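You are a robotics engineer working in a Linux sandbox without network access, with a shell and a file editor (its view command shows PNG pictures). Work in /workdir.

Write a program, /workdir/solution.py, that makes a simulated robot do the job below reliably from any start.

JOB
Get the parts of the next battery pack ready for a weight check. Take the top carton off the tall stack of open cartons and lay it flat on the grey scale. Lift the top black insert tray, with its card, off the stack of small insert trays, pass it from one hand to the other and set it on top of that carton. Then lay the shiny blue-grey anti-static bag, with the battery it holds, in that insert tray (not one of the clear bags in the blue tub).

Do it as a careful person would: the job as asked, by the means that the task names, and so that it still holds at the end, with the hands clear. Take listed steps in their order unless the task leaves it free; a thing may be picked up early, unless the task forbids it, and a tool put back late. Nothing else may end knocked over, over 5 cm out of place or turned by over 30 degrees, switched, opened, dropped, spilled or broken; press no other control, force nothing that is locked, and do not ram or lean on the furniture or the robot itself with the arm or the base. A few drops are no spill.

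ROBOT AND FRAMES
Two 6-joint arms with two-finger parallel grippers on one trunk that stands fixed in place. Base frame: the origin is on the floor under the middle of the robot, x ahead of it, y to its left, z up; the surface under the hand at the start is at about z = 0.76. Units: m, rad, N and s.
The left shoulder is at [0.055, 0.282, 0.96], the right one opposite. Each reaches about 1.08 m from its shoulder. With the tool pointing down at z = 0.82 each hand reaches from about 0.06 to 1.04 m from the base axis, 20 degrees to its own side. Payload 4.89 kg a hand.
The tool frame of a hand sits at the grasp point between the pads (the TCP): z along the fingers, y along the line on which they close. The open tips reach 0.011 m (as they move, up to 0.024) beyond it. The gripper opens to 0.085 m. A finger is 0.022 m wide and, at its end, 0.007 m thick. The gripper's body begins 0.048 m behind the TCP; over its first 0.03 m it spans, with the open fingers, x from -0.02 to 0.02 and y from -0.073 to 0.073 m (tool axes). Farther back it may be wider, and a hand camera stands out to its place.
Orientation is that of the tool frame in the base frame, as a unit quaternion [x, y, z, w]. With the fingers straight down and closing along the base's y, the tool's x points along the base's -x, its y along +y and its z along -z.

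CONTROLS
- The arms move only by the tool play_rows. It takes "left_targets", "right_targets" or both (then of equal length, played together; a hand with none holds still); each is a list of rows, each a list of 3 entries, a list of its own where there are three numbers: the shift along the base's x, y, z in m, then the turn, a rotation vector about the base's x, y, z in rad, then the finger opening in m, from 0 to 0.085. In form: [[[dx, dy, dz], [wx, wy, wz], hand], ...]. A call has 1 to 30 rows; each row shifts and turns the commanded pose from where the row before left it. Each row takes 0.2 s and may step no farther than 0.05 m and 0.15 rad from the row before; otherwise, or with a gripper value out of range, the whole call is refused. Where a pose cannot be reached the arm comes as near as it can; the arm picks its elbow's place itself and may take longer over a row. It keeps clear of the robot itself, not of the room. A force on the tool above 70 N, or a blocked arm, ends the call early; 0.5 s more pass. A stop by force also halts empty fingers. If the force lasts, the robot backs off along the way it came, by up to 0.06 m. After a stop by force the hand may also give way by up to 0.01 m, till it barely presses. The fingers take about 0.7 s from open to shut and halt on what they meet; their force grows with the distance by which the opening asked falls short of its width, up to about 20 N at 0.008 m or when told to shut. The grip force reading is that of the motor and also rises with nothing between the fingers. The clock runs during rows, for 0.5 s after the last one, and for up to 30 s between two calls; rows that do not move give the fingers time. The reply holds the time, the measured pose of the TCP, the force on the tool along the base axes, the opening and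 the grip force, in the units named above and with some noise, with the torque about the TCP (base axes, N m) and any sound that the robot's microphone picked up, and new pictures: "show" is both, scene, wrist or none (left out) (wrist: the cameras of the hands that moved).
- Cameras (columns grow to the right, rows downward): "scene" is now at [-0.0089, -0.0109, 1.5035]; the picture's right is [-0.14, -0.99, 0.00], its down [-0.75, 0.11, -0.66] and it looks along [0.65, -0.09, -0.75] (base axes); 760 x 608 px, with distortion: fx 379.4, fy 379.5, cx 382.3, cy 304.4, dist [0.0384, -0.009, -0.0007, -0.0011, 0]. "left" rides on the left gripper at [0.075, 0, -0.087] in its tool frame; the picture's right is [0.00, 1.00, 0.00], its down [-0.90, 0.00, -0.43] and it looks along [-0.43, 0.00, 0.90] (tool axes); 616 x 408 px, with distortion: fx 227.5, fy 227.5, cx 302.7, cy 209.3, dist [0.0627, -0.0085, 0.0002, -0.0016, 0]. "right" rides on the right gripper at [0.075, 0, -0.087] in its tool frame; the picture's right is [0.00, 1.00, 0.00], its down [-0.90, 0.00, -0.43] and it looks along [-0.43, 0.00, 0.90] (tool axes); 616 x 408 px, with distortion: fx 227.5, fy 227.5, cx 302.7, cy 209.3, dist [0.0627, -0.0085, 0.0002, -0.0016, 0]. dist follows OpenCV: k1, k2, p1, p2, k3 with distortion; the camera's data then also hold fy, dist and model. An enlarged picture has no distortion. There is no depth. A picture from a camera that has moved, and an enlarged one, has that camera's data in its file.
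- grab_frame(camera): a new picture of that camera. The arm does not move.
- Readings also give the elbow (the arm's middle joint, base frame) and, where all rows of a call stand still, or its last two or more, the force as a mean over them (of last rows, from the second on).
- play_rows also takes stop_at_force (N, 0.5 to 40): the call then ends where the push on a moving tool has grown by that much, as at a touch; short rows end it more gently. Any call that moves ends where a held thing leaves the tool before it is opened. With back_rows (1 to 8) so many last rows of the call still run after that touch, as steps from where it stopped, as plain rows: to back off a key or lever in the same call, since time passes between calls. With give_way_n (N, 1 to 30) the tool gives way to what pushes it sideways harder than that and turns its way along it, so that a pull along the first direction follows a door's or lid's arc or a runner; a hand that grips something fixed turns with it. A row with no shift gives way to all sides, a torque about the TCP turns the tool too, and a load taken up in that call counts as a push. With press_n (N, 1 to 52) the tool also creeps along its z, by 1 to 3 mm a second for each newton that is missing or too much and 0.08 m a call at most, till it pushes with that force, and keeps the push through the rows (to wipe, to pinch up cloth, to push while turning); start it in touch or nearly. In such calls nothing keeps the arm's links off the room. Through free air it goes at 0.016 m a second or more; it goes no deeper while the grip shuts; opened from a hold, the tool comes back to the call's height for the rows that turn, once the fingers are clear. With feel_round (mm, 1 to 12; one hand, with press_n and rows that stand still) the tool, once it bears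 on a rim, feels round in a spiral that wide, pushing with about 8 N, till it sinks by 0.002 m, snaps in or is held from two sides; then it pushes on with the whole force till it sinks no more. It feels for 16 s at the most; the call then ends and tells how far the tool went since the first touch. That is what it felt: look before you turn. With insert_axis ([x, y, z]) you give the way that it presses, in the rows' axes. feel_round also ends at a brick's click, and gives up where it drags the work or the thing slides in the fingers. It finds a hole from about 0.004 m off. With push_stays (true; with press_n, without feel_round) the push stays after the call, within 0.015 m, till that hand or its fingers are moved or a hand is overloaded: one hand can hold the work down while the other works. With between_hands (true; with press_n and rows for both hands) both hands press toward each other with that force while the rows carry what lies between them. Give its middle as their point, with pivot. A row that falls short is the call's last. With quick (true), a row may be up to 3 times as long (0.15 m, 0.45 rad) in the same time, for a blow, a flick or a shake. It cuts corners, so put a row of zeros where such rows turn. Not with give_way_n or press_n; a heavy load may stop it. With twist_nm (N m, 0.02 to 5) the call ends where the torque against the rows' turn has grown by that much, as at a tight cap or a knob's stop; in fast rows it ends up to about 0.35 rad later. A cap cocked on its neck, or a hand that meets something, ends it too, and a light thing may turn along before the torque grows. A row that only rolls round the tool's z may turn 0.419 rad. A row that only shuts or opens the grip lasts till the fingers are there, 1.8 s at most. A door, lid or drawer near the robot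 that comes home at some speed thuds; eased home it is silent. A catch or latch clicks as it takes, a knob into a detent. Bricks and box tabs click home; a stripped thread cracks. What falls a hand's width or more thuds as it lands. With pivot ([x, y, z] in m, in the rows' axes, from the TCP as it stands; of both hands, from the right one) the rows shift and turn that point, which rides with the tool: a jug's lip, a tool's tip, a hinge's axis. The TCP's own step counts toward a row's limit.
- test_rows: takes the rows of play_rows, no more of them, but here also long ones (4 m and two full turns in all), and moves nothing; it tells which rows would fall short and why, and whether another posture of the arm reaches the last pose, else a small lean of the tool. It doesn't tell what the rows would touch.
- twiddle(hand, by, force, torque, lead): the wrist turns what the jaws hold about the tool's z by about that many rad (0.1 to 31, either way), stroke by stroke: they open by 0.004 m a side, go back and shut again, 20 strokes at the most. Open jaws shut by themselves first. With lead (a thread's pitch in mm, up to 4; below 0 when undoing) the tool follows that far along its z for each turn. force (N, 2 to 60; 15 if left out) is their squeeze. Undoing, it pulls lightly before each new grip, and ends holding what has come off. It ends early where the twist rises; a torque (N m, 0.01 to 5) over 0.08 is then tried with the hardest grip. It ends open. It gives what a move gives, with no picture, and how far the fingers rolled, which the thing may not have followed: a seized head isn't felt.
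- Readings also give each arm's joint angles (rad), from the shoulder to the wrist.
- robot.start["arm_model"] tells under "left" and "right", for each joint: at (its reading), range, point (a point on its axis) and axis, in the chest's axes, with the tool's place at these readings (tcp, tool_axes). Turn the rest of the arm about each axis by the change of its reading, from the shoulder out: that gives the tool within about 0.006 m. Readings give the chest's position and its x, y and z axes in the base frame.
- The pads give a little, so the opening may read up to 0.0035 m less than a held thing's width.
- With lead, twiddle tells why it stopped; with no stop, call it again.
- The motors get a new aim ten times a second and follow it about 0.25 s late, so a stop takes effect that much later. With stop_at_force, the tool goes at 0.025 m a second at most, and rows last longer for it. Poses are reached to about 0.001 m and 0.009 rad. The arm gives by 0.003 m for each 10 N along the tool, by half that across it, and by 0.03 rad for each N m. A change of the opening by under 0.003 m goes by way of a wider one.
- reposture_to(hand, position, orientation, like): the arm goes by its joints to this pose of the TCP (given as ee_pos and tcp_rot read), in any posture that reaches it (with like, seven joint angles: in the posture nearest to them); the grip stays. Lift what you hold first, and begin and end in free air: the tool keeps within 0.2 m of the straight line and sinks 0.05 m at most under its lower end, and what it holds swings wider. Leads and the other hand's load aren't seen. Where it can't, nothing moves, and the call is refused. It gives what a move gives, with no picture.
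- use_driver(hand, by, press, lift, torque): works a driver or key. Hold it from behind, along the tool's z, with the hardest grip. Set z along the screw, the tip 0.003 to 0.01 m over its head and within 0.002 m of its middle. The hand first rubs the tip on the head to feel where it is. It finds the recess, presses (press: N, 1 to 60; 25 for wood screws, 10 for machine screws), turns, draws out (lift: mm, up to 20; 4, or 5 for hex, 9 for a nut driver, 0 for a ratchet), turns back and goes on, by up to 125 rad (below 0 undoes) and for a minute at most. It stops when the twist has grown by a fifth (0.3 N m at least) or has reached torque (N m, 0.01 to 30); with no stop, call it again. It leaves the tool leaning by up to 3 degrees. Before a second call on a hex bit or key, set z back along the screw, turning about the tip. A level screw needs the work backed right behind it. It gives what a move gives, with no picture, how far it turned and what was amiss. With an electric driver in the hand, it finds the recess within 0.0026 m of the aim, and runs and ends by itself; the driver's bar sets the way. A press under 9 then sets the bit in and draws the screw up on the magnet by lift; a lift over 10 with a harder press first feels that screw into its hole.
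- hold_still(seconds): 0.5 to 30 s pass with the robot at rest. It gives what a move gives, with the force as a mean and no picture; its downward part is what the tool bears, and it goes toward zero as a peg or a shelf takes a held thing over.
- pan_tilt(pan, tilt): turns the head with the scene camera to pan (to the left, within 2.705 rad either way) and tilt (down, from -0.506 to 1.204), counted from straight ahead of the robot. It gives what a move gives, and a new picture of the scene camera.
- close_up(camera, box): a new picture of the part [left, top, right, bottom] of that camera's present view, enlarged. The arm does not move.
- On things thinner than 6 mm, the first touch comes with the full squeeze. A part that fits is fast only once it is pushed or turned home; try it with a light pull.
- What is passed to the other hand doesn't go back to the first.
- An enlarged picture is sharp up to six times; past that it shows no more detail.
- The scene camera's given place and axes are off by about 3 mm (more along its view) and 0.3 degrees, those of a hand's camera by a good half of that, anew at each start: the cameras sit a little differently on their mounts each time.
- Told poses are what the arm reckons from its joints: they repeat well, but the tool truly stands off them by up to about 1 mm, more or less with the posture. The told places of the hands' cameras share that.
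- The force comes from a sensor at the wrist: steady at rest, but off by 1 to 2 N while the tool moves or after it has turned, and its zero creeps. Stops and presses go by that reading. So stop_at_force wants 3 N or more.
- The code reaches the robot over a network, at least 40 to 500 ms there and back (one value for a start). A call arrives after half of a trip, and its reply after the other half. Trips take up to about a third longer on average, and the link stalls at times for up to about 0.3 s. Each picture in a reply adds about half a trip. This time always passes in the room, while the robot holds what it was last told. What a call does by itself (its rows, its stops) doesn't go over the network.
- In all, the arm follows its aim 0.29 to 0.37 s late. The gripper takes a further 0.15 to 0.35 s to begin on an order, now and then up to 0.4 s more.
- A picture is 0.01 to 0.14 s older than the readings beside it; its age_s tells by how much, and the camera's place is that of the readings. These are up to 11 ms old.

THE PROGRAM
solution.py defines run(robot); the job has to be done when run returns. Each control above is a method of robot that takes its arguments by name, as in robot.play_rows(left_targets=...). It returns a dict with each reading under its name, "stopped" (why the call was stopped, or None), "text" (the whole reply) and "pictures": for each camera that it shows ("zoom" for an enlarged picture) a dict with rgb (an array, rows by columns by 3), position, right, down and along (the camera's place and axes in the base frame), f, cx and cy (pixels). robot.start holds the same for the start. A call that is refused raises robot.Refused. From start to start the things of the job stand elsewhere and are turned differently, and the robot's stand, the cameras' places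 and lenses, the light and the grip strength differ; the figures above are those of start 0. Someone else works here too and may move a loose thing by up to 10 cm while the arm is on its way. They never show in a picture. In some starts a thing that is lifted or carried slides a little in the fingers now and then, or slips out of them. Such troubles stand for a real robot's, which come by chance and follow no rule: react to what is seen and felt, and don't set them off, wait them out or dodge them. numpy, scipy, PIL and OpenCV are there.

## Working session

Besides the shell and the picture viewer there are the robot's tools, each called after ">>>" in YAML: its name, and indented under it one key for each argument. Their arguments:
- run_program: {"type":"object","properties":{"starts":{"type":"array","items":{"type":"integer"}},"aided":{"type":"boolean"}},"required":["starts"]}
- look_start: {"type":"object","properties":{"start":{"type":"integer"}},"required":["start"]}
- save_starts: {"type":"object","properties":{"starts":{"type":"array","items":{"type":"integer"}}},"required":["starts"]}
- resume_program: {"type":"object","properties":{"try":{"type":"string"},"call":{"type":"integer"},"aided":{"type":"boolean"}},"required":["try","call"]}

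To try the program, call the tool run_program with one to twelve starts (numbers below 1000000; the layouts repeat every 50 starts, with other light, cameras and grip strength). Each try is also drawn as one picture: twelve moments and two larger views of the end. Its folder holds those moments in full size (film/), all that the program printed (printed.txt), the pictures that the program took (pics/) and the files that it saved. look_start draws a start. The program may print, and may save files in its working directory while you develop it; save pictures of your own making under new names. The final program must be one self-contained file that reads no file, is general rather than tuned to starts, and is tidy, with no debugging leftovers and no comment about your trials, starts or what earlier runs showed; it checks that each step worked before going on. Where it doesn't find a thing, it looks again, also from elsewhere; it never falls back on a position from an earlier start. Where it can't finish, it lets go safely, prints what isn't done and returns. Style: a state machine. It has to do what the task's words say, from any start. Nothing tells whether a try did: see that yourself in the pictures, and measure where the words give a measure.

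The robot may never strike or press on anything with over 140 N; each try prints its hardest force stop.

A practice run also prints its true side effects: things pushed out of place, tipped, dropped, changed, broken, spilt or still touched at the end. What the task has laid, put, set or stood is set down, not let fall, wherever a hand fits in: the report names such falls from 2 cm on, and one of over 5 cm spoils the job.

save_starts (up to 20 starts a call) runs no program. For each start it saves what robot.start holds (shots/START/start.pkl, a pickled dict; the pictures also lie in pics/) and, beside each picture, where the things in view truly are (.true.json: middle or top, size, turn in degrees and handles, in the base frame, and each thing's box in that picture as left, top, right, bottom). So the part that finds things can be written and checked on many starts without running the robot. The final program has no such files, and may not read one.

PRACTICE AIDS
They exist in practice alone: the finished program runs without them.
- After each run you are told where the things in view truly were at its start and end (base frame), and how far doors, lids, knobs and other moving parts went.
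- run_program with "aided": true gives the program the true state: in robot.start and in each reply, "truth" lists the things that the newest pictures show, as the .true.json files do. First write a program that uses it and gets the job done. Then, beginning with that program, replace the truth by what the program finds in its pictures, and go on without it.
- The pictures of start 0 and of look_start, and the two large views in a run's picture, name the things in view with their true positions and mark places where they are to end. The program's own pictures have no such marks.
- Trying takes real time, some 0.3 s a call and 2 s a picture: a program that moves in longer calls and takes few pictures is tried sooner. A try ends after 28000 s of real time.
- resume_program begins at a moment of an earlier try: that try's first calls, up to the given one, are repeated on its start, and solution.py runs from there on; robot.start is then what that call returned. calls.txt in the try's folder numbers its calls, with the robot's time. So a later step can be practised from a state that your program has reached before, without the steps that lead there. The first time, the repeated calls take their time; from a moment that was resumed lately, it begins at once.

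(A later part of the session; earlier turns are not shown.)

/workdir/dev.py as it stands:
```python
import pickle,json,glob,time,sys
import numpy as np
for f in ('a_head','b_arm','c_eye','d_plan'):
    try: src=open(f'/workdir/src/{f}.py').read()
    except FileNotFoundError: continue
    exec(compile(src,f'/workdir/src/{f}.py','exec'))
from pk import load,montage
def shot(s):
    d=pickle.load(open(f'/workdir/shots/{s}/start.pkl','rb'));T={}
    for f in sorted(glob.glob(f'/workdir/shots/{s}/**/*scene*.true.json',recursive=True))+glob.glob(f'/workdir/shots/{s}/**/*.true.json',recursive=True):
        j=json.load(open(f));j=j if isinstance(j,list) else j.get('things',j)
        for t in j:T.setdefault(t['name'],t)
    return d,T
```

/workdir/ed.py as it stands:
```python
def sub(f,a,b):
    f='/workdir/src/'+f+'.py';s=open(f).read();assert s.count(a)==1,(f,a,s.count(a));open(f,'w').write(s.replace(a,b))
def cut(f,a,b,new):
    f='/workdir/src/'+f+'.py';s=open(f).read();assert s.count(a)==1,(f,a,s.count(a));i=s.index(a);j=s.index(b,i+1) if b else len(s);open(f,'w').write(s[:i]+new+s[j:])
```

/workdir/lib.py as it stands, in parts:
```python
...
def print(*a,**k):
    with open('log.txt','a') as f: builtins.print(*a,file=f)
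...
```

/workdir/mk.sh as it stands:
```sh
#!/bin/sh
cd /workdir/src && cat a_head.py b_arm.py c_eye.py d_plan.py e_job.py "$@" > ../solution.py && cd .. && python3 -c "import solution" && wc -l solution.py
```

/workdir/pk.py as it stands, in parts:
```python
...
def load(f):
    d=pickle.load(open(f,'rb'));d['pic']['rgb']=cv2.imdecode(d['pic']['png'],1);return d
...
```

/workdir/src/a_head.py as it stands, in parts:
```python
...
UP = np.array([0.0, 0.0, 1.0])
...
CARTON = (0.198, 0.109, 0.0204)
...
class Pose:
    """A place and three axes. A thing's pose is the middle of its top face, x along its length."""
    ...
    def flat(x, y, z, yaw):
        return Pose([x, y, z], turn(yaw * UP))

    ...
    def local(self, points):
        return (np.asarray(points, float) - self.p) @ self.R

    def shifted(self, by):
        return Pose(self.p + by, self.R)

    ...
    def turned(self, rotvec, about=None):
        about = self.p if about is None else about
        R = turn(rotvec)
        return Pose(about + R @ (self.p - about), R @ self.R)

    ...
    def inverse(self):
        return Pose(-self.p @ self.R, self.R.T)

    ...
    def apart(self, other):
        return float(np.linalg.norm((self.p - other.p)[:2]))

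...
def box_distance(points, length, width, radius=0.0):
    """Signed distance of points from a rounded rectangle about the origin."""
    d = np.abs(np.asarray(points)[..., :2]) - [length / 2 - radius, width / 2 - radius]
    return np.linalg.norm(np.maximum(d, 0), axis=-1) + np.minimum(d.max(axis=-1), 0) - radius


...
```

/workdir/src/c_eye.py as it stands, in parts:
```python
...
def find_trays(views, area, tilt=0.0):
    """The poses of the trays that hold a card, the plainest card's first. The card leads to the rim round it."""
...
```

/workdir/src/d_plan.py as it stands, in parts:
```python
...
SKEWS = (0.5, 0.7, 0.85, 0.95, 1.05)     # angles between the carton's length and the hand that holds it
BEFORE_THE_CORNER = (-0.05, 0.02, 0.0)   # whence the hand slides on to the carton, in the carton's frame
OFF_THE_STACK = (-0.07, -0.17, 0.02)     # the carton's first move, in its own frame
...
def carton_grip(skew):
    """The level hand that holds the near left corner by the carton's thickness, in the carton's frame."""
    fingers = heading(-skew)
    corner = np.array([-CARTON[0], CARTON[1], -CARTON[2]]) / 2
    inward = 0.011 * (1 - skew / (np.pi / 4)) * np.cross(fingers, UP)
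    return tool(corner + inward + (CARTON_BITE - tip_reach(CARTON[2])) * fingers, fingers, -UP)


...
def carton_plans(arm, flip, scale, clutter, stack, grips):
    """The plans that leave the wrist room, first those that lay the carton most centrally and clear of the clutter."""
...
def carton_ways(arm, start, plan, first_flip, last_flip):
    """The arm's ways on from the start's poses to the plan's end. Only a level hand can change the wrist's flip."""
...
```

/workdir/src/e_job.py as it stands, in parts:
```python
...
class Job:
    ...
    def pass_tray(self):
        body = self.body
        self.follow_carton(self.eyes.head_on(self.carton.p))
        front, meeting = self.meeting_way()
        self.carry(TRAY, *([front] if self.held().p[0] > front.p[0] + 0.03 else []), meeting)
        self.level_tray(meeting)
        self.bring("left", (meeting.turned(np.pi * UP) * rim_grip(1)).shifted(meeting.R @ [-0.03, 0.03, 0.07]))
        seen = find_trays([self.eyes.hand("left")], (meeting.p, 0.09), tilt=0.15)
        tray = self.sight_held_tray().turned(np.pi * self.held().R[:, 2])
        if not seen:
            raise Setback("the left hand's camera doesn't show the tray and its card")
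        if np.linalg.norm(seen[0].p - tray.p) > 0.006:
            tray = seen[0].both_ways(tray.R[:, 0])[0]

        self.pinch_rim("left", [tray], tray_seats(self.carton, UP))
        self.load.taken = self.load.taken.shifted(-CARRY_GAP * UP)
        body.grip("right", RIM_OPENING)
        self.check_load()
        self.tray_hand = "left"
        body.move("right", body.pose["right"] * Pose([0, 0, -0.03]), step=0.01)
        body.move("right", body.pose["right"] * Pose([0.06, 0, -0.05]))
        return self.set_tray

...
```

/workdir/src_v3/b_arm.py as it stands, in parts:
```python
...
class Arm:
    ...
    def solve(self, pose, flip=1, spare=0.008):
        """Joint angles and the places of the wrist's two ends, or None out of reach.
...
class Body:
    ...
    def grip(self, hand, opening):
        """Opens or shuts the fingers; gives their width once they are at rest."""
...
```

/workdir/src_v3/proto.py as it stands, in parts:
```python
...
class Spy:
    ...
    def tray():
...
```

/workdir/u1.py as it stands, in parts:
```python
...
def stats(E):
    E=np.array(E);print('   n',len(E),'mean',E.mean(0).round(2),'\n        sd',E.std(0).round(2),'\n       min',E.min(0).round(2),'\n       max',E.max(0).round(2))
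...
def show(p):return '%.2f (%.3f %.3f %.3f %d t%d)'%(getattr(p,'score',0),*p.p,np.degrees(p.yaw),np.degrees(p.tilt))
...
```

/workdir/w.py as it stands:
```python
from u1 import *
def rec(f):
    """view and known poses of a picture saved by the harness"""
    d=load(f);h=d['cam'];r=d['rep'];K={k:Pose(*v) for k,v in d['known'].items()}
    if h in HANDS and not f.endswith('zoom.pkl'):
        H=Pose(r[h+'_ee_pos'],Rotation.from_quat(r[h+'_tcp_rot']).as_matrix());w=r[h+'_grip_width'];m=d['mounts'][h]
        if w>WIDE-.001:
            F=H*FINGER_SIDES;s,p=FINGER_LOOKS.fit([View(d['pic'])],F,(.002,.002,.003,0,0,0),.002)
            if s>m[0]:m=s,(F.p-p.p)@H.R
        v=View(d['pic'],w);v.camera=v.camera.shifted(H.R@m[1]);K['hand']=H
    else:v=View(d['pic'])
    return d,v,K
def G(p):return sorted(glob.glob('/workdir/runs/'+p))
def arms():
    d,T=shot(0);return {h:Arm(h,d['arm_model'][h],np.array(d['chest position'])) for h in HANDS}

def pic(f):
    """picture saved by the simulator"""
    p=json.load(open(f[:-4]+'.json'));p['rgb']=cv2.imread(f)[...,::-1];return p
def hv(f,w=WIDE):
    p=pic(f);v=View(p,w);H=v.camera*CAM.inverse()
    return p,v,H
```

View /workdir/runs/049_start31/film.png

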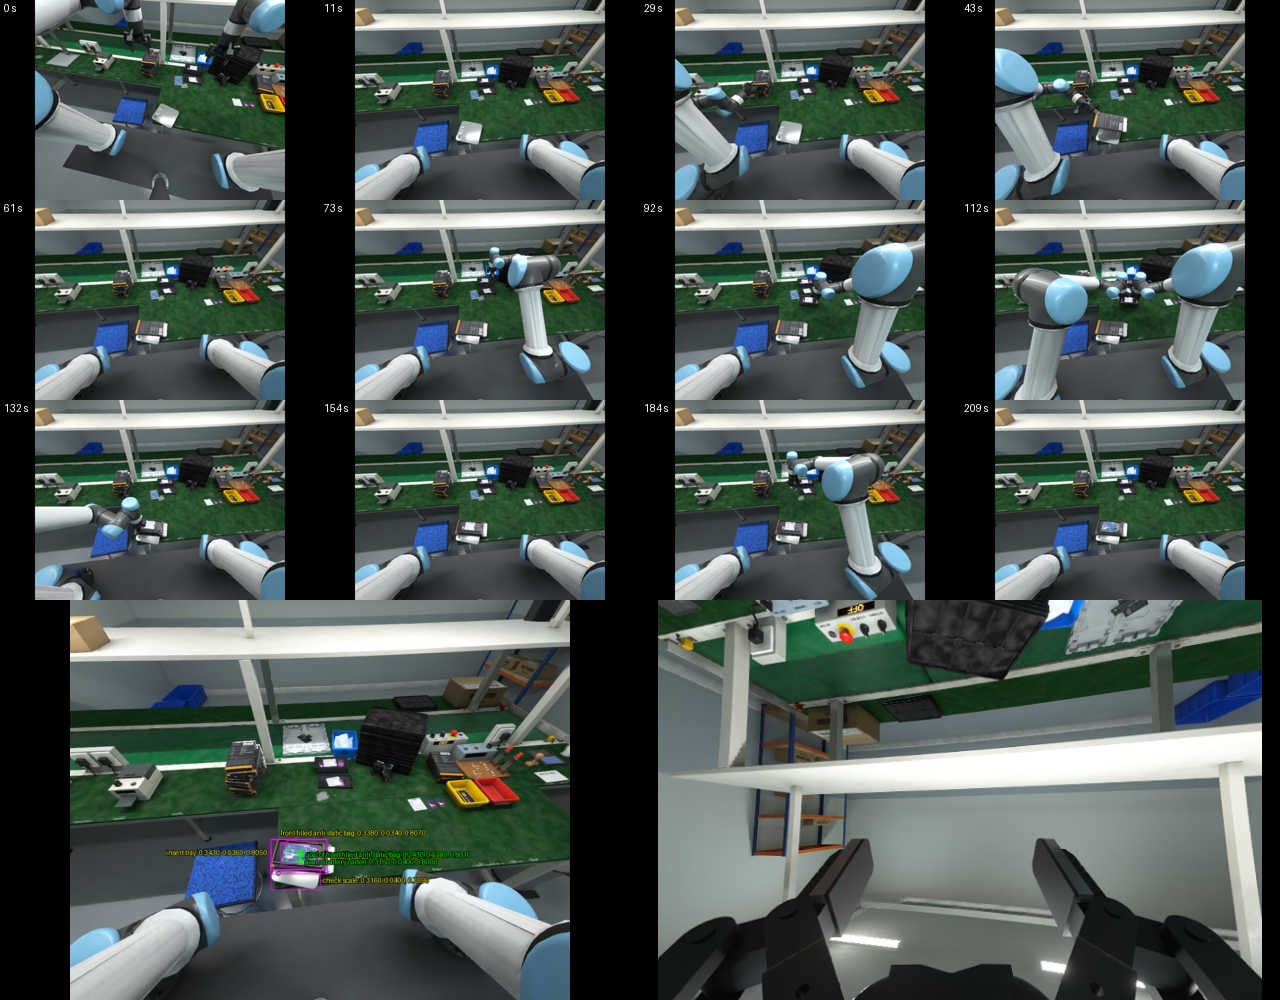

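```bash
cd /workdir && cat > u15.py <<'E'
from w import *
from multiprocessing import Pool
arm=arms()['left']
def tries(scale,sh):
    carton=stack=Pose.flat(.76+sh[0],.302+sh[1],.964,0)
    before, away = carton.R @ BEFORE_THE_CORNER, carton.R @ OFF_THE_STACK
    grips = [grip for grip in map(carton_grip, SKEWS) if arm.solve((carton * grip).turned(-0.12 * UP), -1)]
    for fl in (-1,1):
      for plan in carton_plans(arm,fl,scale,np.zeros((0,3)),stack,grips):
        start=[(carton * carton_grip(SKEWS[0])).shifted(carton.R @ BEFORE_THE_CORNER + 0.07 * UP)]+[p*plan.grip for p in (carton.shifted(before),carton,carton.shifted(away))]
        for way in carton_ways(arm,start,plan,-1,fl):
            W=np.array([arm.solve(p,fl)[1] for p in way]);seat=plan.landing*plan.grip.inverse()
            return fl,box_distance(stack.local(W),*CARTON[:2]).min(),W[...,2].min(),seat.apart(scale),np.degrees(seat.yaw),-np.arctan2(plan.grip.R[1,2],plan.grip.R[0,2])
def job(a):
    sh,x,y=a
    return [tries(Pose.flat(x+sh[0],y+sh[1],.778,np.radians(t)),sh) for t in range(0,360,30)]
if __name__=='__main__':
    xs=(.31,.35,.39);ys=(.1,.06,.02)
    for sh in ((0,0),(0,-.05),(0,-.1),(.05,0)):
        with Pool(2) as P:R=P.map(job,[(sh,x,y) for y in ys for x in xs])
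        print(sh,xs);print(np.column_stack([ys,np.reshape([sum(q is None for q in r) for r in R],(len(ys),-1))]))
        for fl in (-1,1):
            E=[q[1:] for r in R for q in r if q and q[0]==fl]
            if E:E=np.array(E);print(fl,len(E),E.min(0),E.max(0))
E
time OMP_NUM_THREADS=1 OPENBLAS_NUM_THREADS=1 timeout 570 python3 u15.py
```

```text
(0, 0) (0.31, 0.35, 0.39)
[[0.1  0.   0.   0.  ]
 [0.06 0.   0.   0.  ]
 [0.02 0.   0.   0.  ]]
-1 61 [  0.225   0.858   0.005 -39.168   0.5  ] [ 0.439  0.911  0.054 60.968  0.85 ]
1 47 [  0.096   0.896   0.005 -99.168   0.5  ] [  0.352   0.909   0.053 -43.031   0.85 ]
(0, -0.05) (0.31, 0.35, 0.39)
[[0.1  0.   0.   0.  ]
 [0.06 0.   0.   0.  ]
 [0.02 0.   0.   0.  ]]
-1 85 [  0.207   0.866   0.004 -51.168   0.5  ] [ 0.444  0.914  0.054 60.968  0.95 ]
1 23 [  0.098   0.896   0.005 -99.168   0.5  ] [  0.346   0.909   0.044 -43.078   0.95 ]
(0, -0.1) (0.31, 0.35, 0.39)
[[0.1  0.   0.   0.  ]
 [0.06 0.   0.   0.  ]
 [0.02 0.   0.   0.  ]]
-1 106 [  0.188   0.879   0.004 -59.168   0.5  ] [ 0.48   0.914  0.05  48.838  1.05 ]
1 2 [  0.101   0.902   0.008 -99.032   0.5  ] [  0.177   0.908   0.021 -95.168   0.7  ]
(0.05, 0) (0.31, 0.35, 0.39)
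[[0.1  0.   0.   0.  ]
 [0.06 0.   0.   0.  ]
 [0.02 0.   0.   0.  ]]
-1 100 [  0.207   0.863   0.003 -43.168   0.5  ] [ 0.49   0.914  0.054 60.969  0.95 ]
1 8 [  0.101   0.898   0.008 -99.032   0.5  ] [  0.399   0.908   0.021 -35.078   0.95 ]
real	2m16.442s
user	4m25.208s
sys	0m0.094s
```

```bash
cd /workdir && cat > u14.py <<'E'
from w import *
L=[]
for t in G('02[12]_*')+G('030_*')+G('04[79]_*'):
    f=sorted(glob.glob(t+'/*find_tray_scene.pkl'))
    if not f:continue
    K={k:Pose(*v) for k,v in pickle.load(open(f[0],'rb'))['known'].items()}
    L.append((round(K['carton'].apart(K['scale'])*1000),t[14:],K['scale'].p[:2].round(2).tolist(),round(np.degrees(K['scale'].yaw)),round(np.degrees(K['carton'].yaw))))
for l in sorted(L)[-12:]:print(l)
E
python3 u14.py
```

```text
(18, '022_start11', [0.4, -0.07], -136, -52)
(19, '030_start63', [0.58, -0.24], 176, -7)
(20, '021_start0', [0.39, -0.26], 29, -68)
(21, '021_start4', [0.43, -0.23], -156, -63)
(21, '047_start14', [0.57, -0.24], 49, -48)
(22, '022_start58', [0.39, 0.04], -48, -28)
(23, '047_start0', [0.39, -0.26], 29, -68)
(24, '030_start64', [0.57, -0.24], 49, -49)
(24, '047_start6', [0.46, -0.31], -150, -56)
(24, '049_start31', [0.32, 0.04], 162, -102)
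(25, '022_start56', [0.46, -0.31], -150, -56)
(27, '030_start23', [0.58, -0.25], -167, 4)
```

```bash
cd /workdir && cat > /tmp/e.py <<'E'
import sys;sys.path.insert(0,'/workdir')
from ed import *
sub('e_job','''        if np.linalg.norm(seen[0].p - tray.p) > 0.006:
''','''        if np.linalg.norm(seen[0].p - tray.p) > 0.006 and self.misses % 2 == 0:   # the cameras are trusted in turn
''')
E
python3 /tmp/e.py; cat > u14.py <<'E'
from w import *
from multiprocessing import Pool
cv2.setNumThreads(1)
def job(f):
    try:d,v,K=rec(f)
    except Exception as e:return None
    views=[v]
    if 'pass_tray' in f:area=(K['held'].p+[.001,-.001,0],.09)
    elif 'check_tray' in f:area=(K['carton'].p,.1)
    else:
        c=v.camera;area=(np.array([c.p[0],c.p[1],.8])-.075*K['hand'].R[:,0],.22)
    t=time.time()
    return f[14:],find_trays(views,area,.15),K.get('held'),time.time()-t
fs=[f for p in ('pass_tray_left','find_tray_right','find_tray_left','check_tray_left') for f in G('0[234]*/*_%s.pkl'%p)]
with Pool(2) as P:R=[o for o in P.map(job,fs) if o]
print('none',[r[0] for r in R if not r[1]],'time',max(r[3] for r in R))
print('pass');stats([ (r[1][0].p-r[2].p)*1000 for r in R if 'pass' in r[0] and r[1]])
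print('stack');stats([[t.p[2]*1000] for r in R if 'find_tray_right' in r[0] for t in r[1] if t.p[2]>.807 and t.p[0]>.84])
print('check');stats([[r[1][0].p[2]*1000,np.degrees(r[1][0].tilt)] for r in R if 'check' in r[0] and r[1]])
for r in R:
    if 'find_tray_right' in r[0] and not any(abs(t.p[2]-.814)<.003 for t in r[1]):print(r[0],[show(t) for t in r[1]])
    if 'pass' in r[0] and r[1] and abs(r[1][0].p[2]-r[2].p[2])>.004:print(r[0],show(r[1][0]),show(r[2]))
E
OMP_NUM_THREADS=1 OPENBLAS_NUM_THREADS=1 python3 u14.py
```

```text
none [] time 4.2356648445129395
pass
   n 56 mean [ 1.15  4.89 -0.5 ] 
        sd [1.01 2.62 1.99] 
       min [-1.6  -4.56 -4.2 ] 
       max [2.95 9.4  9.85]
stack
   n 73 mean [814.13] 
        sd [1.03] 
       min [808.69] 
       max [816.62]
check
   n 51 mean [812.01   0.64] 
        sd [0.89 0.52] 
       min [810.21   0.04] 
       max [814.     2.61]
021_start4/17_pass_tray_left.pkl 0.58 (0.598 -0.107 0.792 83 t2) 0.00 (0.598 -0.105 0.797 -96 t0)
022_start21/19_pass_tray_left.pkl 0.35 (0.601 -0.198 0.796 -103 t4) 0.00 (0.598 -0.206 0.792 -103 t0)
030_start25/17_pass_tray_left.pkl 0.48 (0.460 -0.224 0.843 -105 t0) 0.00 (0.460 -0.220 0.834 -105 t0)
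025_start51/16_find_tray_right.pkl ['0.39 (0.877 -0.107 0.800 -94 t1)', '0.60 (0.751 -0.103 0.788 -93 t0)']
025_start51/17_find_tray_right.pkl ['0.42 (0.877 -0.107 0.801 -94 t1)', '0.63 (0.751 -0.103 0.789 -93 t0)']
030_start25/12_find_tray_right.pkl ['0.59 (0.875 -0.200 0.809 -94 t0)', '0.70 (0.752 -0.208 0.767 -97 t0)']
047_start3/16_find_tray_right.pkl ['0.44 (0.876 -0.158 0.800 -93 t1)', '0.52 (0.749 -0.154 0.787 -92 t0)']
047_start3/17_find_tray_right.pkl ['0.44 (0.876 -0.157 0.801 -94 t1)', '0.61 (0.749 -0.154 0.788 -92 t0)']
047_start3/21_find_tray_right.pkl ['0.45 (0.875 -0.158 0.801 -94 t1)', '0.60 (0.747 -0.157 0.789 -91 t0)']
```

```bash
cd /workdir && cat mm.py
```

```text
"""python3 mm.py "{start: [(kind, state, nth, arg), ...]}"  -> src/mis.py"""
import sys
from dev import *
plan=eval(sys.argv[1]);tab=[(list(map(float,[*shot(s%50)[0]['left_ee_pos'],*shot(s%50)[0]['right_ee_pos']])),v) for s,v in plan.items()]
open('src/mis.py','w').write('''
def mischief(r,job):
    tab=%r
    key=np.array([*r.start['left_ee_pos'],*r.start['right_ee_pos']])
    todo=[list(t) for t in min(tab,key=lambda e:np.linalg.norm(e[0]-key))[1]];log('MISCHIEF',todo);print(todo)
    _sweep=Body.sweep
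    def sweep(self,hand,poses,opening=None):
        for t in todo:
            if t[0]=='drop' and t[1]==r.tag and job.load and job.load.hand==hand and len(poses)>1:
                t[2]-=1
                if t[2]==0:
                    k=max(1,int(len(poses)*t[3]));_sweep(self,hand,poses[:k],opening);log('== DROP',fmt(job.held()))
                    w=self.width(hand)+(t[4] if t[4:] else .016)
                    self.play(hand,[(self.pose[hand],w)]*5);self.play(hand,[(self.pose[hand],0.)]*3)
                    return _sweep(self,hand,poses[k:k+2],opening) or job.check_load() or _sweep(self,hand,poses[k+2:],opening)
        return _sweep(self,hand,poses,opening)
    Body.sweep=sweep
    for t in todo:
        if t[0]=='shift':
            def wrap_(t=t,f=getattr(Job,t[1])):
                def g(self):
                    if t[3]:
                        for n in t[2].split():setattr(self,n,getattr(self,n).shifted([*t[3],0]))
                        log('== SHIFT');t[3]=None
                    return f(self)
                g.__name__=t[1];setattr(Job,t[1],g)
            wrap_()
'''%tab)
K=np.array([t[0] for t in tab]);print('closest keys',min(np.linalg.norm(a-b) for i,a in enumerate(K) for b in K[:i]) if len(K)>1 else 0)
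```

>>> save_starts:
  starts: [31]

```text
shots/31: start.pkl, pics/000_scene.true.json, pics/000_right.true.json, pics/000_left.true.json
```

```bash
cd /workdir && python3 mm.py "{31:[('shift','lay_carton','scale',(0.03,-0.03))], 8:[('drop','lay_carton',1,0.3,0.05)], 10:[('drop','lay_carton',3,0.1,0.03)], 4:[('drop','take_carton',2,0.15,0.02)]}"; ./mk.sh spy.py mis.py
```

```text
closest keys 0.0654619736946573
1578 solution.py
```

>>> run_program:
  starts: [31,8,10,4]

```text
start 31: the program ran to its end; ended at 227 s after 124 calls; force stops 0; side effects: none; picture: runs/051_start31/film.png
truly, at the start (base frame, m): battery carton middle [0.76, 0.252, 0.954], turned -90.0 degrees; check scale middle [0.316, 0.04, 0.769], turned 162.0 degrees; insert tray middle [0.877, -0.157, 0.807], turned -94.0 degrees; front filled anti-static bag middle [0.716, -0.019, 0.764]; insert top [0.877, -0.155, 0.803], turned -94.0 degrees; battery carton middle [0.79, 0.275, 0.934], turned -88.0 degrees; battery carton middle [0.785, 0.259, 0.913], turned -90.0 degrees; battery carton middle [0.788, 0.27, 0.893], turned -97.0 degrees; battery carton middle [0.792, 0.274, 0.872], turned -101.0 degrees; battery carton middle [0.787, 0.28, 0.852], turned -105.0 degrees; adhesive strip middle [0.741, -0.192, 0.762], its own corners [[0.714, -0.176, 0.762], [0.712, -0.206, 0.762], [0.768, -0.208, 0.762], [0.769, -0.178, 0.762]], 100% lying open; tuck tongue middle [0.884, 0.252, 0.95], turned to 75.4 degrees (shut -20.0, open 90.0); insert tray middle [0.753, -0.165, 0.767], turned -98.0 degrees; warranty card middle [0.756, -0.158, 0.763], its own corners [[0.783, -0.118, 0.763], [0.72, -0.126, 0.763], [0.73, -0.198, 0.763], [0.793, -0.189, 0.763]],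 100% lying open; battery carton middle [0.814, 0.287, 0.831], turned -106.0 degrees
truly, at the end (base frame, m): battery carton middle [0.334, 0.037, 0.788], turned 164.0 degrees; check scale middle [0.316, 0.04, 0.769], turned 162.0 degrees; insert tray middle [0.332, 0.035, 0.805], turned -106.0 degrees; front filled anti-static bag middle [0.333, 0.038, 0.807]; insert top [0.333, 0.037, 0.801], turned -106.0 degrees
truly, parts that move: tuck tongue turns from -20 (shut) to 90 (open) degrees: 75.4 at the start, 75.4 to 75.4 on the way, 75.4 at the end; dust flap turns from 0 (shut) to 150 (open) degrees: 89.3 at the start, 89.3 to 89.3 on the way, 89.3 at the end; carton lid turns from 0 (shut) to 175 (open) degrees: 81.9 at the start, 81.9 to 81.9 on the way, 81.9 at the end; dust flap turns from 0 (shut) to 150 (open) degrees: 77 at the start, 77 to 77 on the way, 77 at the end; carton lid turns from 0 (shut) to 175 (open) degrees: 80.4 at the start, 80.4 to 80.4 on the way, 80.4 at the end; carton lid turns from 0 (shut) to 175 (open) degrees: 81.9 at the start, 81.9 to 82.2 on the way, 82.2 at the end; dust flap turns from 0 (shut) to 150 (open) degrees: 89.3 at the start, 79 to 89.3 on the way, 89.3 at the end; check scale tare button slides from 0 (shut) to 2 (open) mm: -0 at the start, -0 to -0 on the way, -0 at the end
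[['shift', 'lay_carton', 'scale', (0.03, -0.03)]]
Setback in lay_carton: the hand's camera doesn't show the scale where the head saw it
The job is done.

start 8: the program ran to its end; ended at 328 s after 170 calls; force stops 0; side effects: carton was dropped, not set down; battery carton was let fall 17 cm into its place; picture: runs/051_start8/film.png
truly, at the start (base frame, m): battery carton middle [0.76, 0.302, 0.954], turned -90.0 degrees; check scale middle [0.393, 0.043, 0.769], turned -48.0 degrees; insert tray middle [0.877, -0.107, 0.807], turned -94.0 degrees; front filled anti-static bag middle [0.716, 0.031, 0.764]; insert top [0.877, -0.105, 0.803], turned -94.0 degrees; battery carton middle [0.79, 0.325, 0.934], turned -88.0 degrees; battery carton middle [0.785, 0.309, 0.913], turned -90.0 degrees; battery carton middle [0.788, 0.321, 0.893], turned -97.0 degrees; battery carton middle [0.792, 0.325, 0.872], turned -101.0 degrees; battery carton middle [0.787, 0.33, 0.852], turned -105.0 degrees; tuck tongue middle [0.884, 0.302, 0.95], turned to 75.4 degrees (shut -20.0, open 90.0); check scale tare button middle [0.382, -0.037, 0.779], slid to -0.0 (shut 0.0, open 0.002); battery carton middle [0.814, 0.337, 0.831], turned -106.0 degrees; adhesive strip middle [0.741, -0.142, 0.762], its own corners [[0.714, -0.126, 0.762], [0.712, -0.156, 0.762], [0.768, -0.158, 0.762], [0.77, -0.128, 0.762]], 100% lying open; tuck tongue middle [0.914, 0.329, 0.928], turned to 78.8 degrees (shut -20.0, open 90.0); insert tray middle [0.753, -0.114, 0.767], turned -97.0 degrees
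truly, at the end (base frame, m): battery carton middle [0.61, 0.153, 0.77], turned -82.0 degrees; check scale middle [0.393, 0.043, 0.769], turned -48.0 degrees; insert tray middle [0.877, -0.107, 0.807], turned -94.0 degrees; front filled anti-static bag middle [0.716, 0.031, 0.764]; insert top [0.877, -0.105, 0.803], turned -94.0 degrees
truly, parts that move: tuck tongue turns from -20 (shut) to 90 (open) degrees: 75.4 at the start, 75.4 to 75.4 on the way, 75.4 at the end; check scale tare button slides from 0 (shut) to 2 (open) mm: -0 at the start, -0 to -0 on the way, -0 at the end; tuck tongue turns from -20 (shut) to 90 (open) degrees: 78.8 at the start, 78.8 to 78.8 on the way, 78.8 at the end; dust flap turns from 0 (shut) to 150 (open) degrees: 89.3 at the start, 89.3 to 89.3 on the way, 89.3 at the end; carton lid turns from 0 (shut) to 175 (open) degrees: 81.9 at the start, 73.9 to 81.9 on the way, 73.9 at the end; dust flap turns from 0 (shut) to 150 (open) degrees: 77.2 at the start, 77.2 to 77.2 on the way, 77.2 at the end; tuck tongue turns from -20 (shut) to 90 (open) degrees: 75.4 at the start, 75.4 to 78.8 on the way, 76.1 at the end; dust flap turns from 0 (shut) to 150 (open) degrees: 77 at the start, 77 to 77 on the way, 77 at the end
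[['drop', 'lay_carton', 1, 0.3, 0.05]]
Setback in lay_carton: the carton has slipped out of the fingers
Setback in check_carton: the carton doesn't lie flat on the scale
Setback in check_carton: the carton doesn't lie flat on the scale
Setback in check_carton: the carton doesn't lie flat on the scale
Setback in check_carton: the carton doesn't lie flat on the scale
Setback in check_carton: the carton doesn't lie flat on the scale
Setback in check_carton: the carton doesn't lie flat on the scale
Not done: lay the top carton on the scale; pass the top insert tray to the other hand and set it on the carton; lay the anti-static bag in the insert tray.

start 10: the program ran to its end; ended at 232 s after 123 calls; force stops 0; side effects: none; picture: runs/051_start10/film.png
truly, at the start (base frame, m): battery carton middle [0.81, 0.252, 0.954], turned -90.0 degrees; check scale middle [0.372, 0.024, 0.769], turned 152.0 degrees; insert tray middle [0.927, -0.157, 0.807], turned -94.0 degrees; front filled anti-static bag middle [0.766, -0.019, 0.764]; insert top [0.927, -0.155, 0.803], turned -94.0 degrees; battery carton middle [0.84, 0.275, 0.934], turned -88.0 degrees; battery carton middle [0.835, 0.259, 0.913], turned -90.0 degrees; battery carton middle [0.838, 0.271, 0.893], turned -97.0 degrees; battery carton middle [0.842, 0.275, 0.872], turned -101.0 degrees; battery carton middle [0.837, 0.28, 0.852], turned -105.0 degrees; tuck tongue middle [0.934, 0.252, 0.95], turned to 75.4 degrees (shut -20.0, open 90.0); battery carton middle [0.864, 0.287, 0.831], turned -106.0 degrees; battery carton middle [0.861, 0.289, 0.811], turned -105.0 degrees; check scale tare button middle [0.356, 0.104, 0.779], slid to -0.0 (shut 0.0, open 0.002); battery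 carton middle [0.85, 0.284, 0.791], turned -104.0 degrees; adhesive strip middle [0.791, -0.192, 0.762], its own corners [[0.764, -0.176, 0.762], [0.762, -0.206, 0.762], [0.818, -0.208, 0.762], [0.82, -0.178, 0.762]], 100% lying open
truly, at the end (base frame, m): battery carton middle [0.372, 0.02, 0.788], turned -106.0 degrees; check scale middle [0.372, 0.024, 0.769], turned 152.0 degrees; insert tray middle [0.373, 0.011, 0.805], turned -18.0 degrees; front filled anti-static bag middle [0.366, 0.016, 0.807]; insert top [0.371, 0.011, 0.801], turned -18.0 degrees
truly, parts that move: tuck tongue turns from -20 (shut) to 90 (open) degrees: 75.4 at the start, 75.4 to 75.4 on the way, 75.4 at the end; check scale tare button slides from 0 (shut) to 2 (open) mm: -0 at the start, -0 to -0 on the way, -0 at the end; dust flap turns from 0 (shut) to 150 (open) degrees: 89.3 at the start, 89.3 to 89.3 on the way, 89.3 at the end; carton lid turns from 0 (shut) to 175 (open) degrees: 81.9 at the start, 81.9 to 81.9 on the way, 81.9 at the end; dust flap turns from 0 (shut) to 150 (open) degrees: 77 at the start, 77 to 77 on the way, 77 at the end; carton lid turns from 0 (shut) to 175 (open) degrees: 80.4 at the start, 80.4 to 80.4 on the way, 80.4 at the end; carton lid turns from 0 (shut) to 175 (open) degrees: 81.9 at the start, 81.9 to 82.3 on the way, 82.3 at the end; dust flap turns from 0 (shut) to 150 (open) degrees: 89.3 at the start, 89.3 to 89.3 on the way, 89.3 at the end
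[['drop', 'lay_carton', 3, 0.1, 0.03]]
The job is done.

start 4: the program ran to its end; ended at 231 s after 180 calls; force stops 0; side effects: none; picture: runs/051_start4/film.png
truly, at the start (base frame, m): battery carton middle [0.76, 0.252, 0.954], turned -90.0 degrees; check scale middle [0.426, -0.227, 0.769], turned -156.0 degrees; insert tray middle [0.877, -0.157, 0.807], turned -94.0 degrees; front filled anti-static bag middle [0.716, -0.019, 0.764]; insert top [0.877, -0.155, 0.803], turned -94.0 degrees; battery carton middle [0.79, 0.275, 0.934], turned -88.0 degrees; battery carton middle [0.785, 0.259, 0.913], turned -90.0 degrees; battery carton middle [0.788, 0.27, 0.893], turned -97.0 degrees; battery carton middle [0.792, 0.274, 0.872], turned -101.0 degrees; battery carton middle [0.787, 0.28, 0.852], turned -105.0 degrees; tuck tongue middle [0.884, 0.252, 0.95], turned to 75.4 degrees (shut -20.0, open 90.0); check scale tare button middle [0.353, -0.191, 0.779], slid to -0.0 (shut 0.0, open 0.002); battery carton middle [0.814, 0.287, 0.831], turned -106.0 degrees; tuck tongue middle [0.914, 0.279, 0.928], turned to 78.8 degrees (shut -20.0, open 90.0); battery carton middle [0.811, 0.289, 0.811], turned -105.0 degrees; adhesive strip middle [0.741, -0.192, 0.762], its own corners [[0.714, -0.176, 0.762], [0.712, -0.206, 0.762], [0.768, -0.208, 0.762], [0.769, -0.178, 0.762]], 100% lying open
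truly, at the end (base frame, m): battery carton middle [0.445, -0.222, 0.788], turned -151.0 degrees; check scale middle [0.426, -0.227, 0.769], turned -156.0 degrees; insert tray middle [0.445, -0.228, 0.805], turned -61.0 degrees; front filled anti-static bag middle [0.44, -0.221, 0.807]; insert top [0.444, -0.226, 0.801], turned -61.0 degrees
truly, parts that move: tuck tongue turns from -20 (shut) to 90 (open) degrees: 75.4 at the start, 75.4 to 75.4 on the way, 75.4 at the end; check scale tare button slides from 0 (shut) to 2 (open) mm: -0 at the start, -0 to -0 on the way, -0 at the end; tuck tongue turns from -20 (shut) to 90 (open) degrees: 78.8 at the start, 78.8 to 78.8 on the way, 78.8 at the end; dust flap turns from 0 (shut) to 150 (open) degrees: 89.3 at the start, 89.3 to 89.3 on the way, 89.3 at the end; carton lid turns from 0 (shut) to 175 (open) degrees: 81.9 at the start, 81.9 to 81.9 on the way, 81.9 at the end; tuck tongue turns from -20 (shut) to 90 (open) degrees: 75.4 at the start, 75.4 to 75.5 on the way, 75.5 at the end; dust flap turns from 0 (shut) to 150 (open) degrees: 77 at the start, 77 to 77 on the way, 77 at the end; carton lid turns from 0 (shut) to 175 (open) degrees: 80.4 at the start, 80.4 to 80.4 on the way, 80.4 at the end
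[['drop', 'take_carton', 2, 0.15, 0.02]]
The job is done.
```

```bash
cd /workdir && ./mk.sh spy.py
```

```text
1551 solution.py
```

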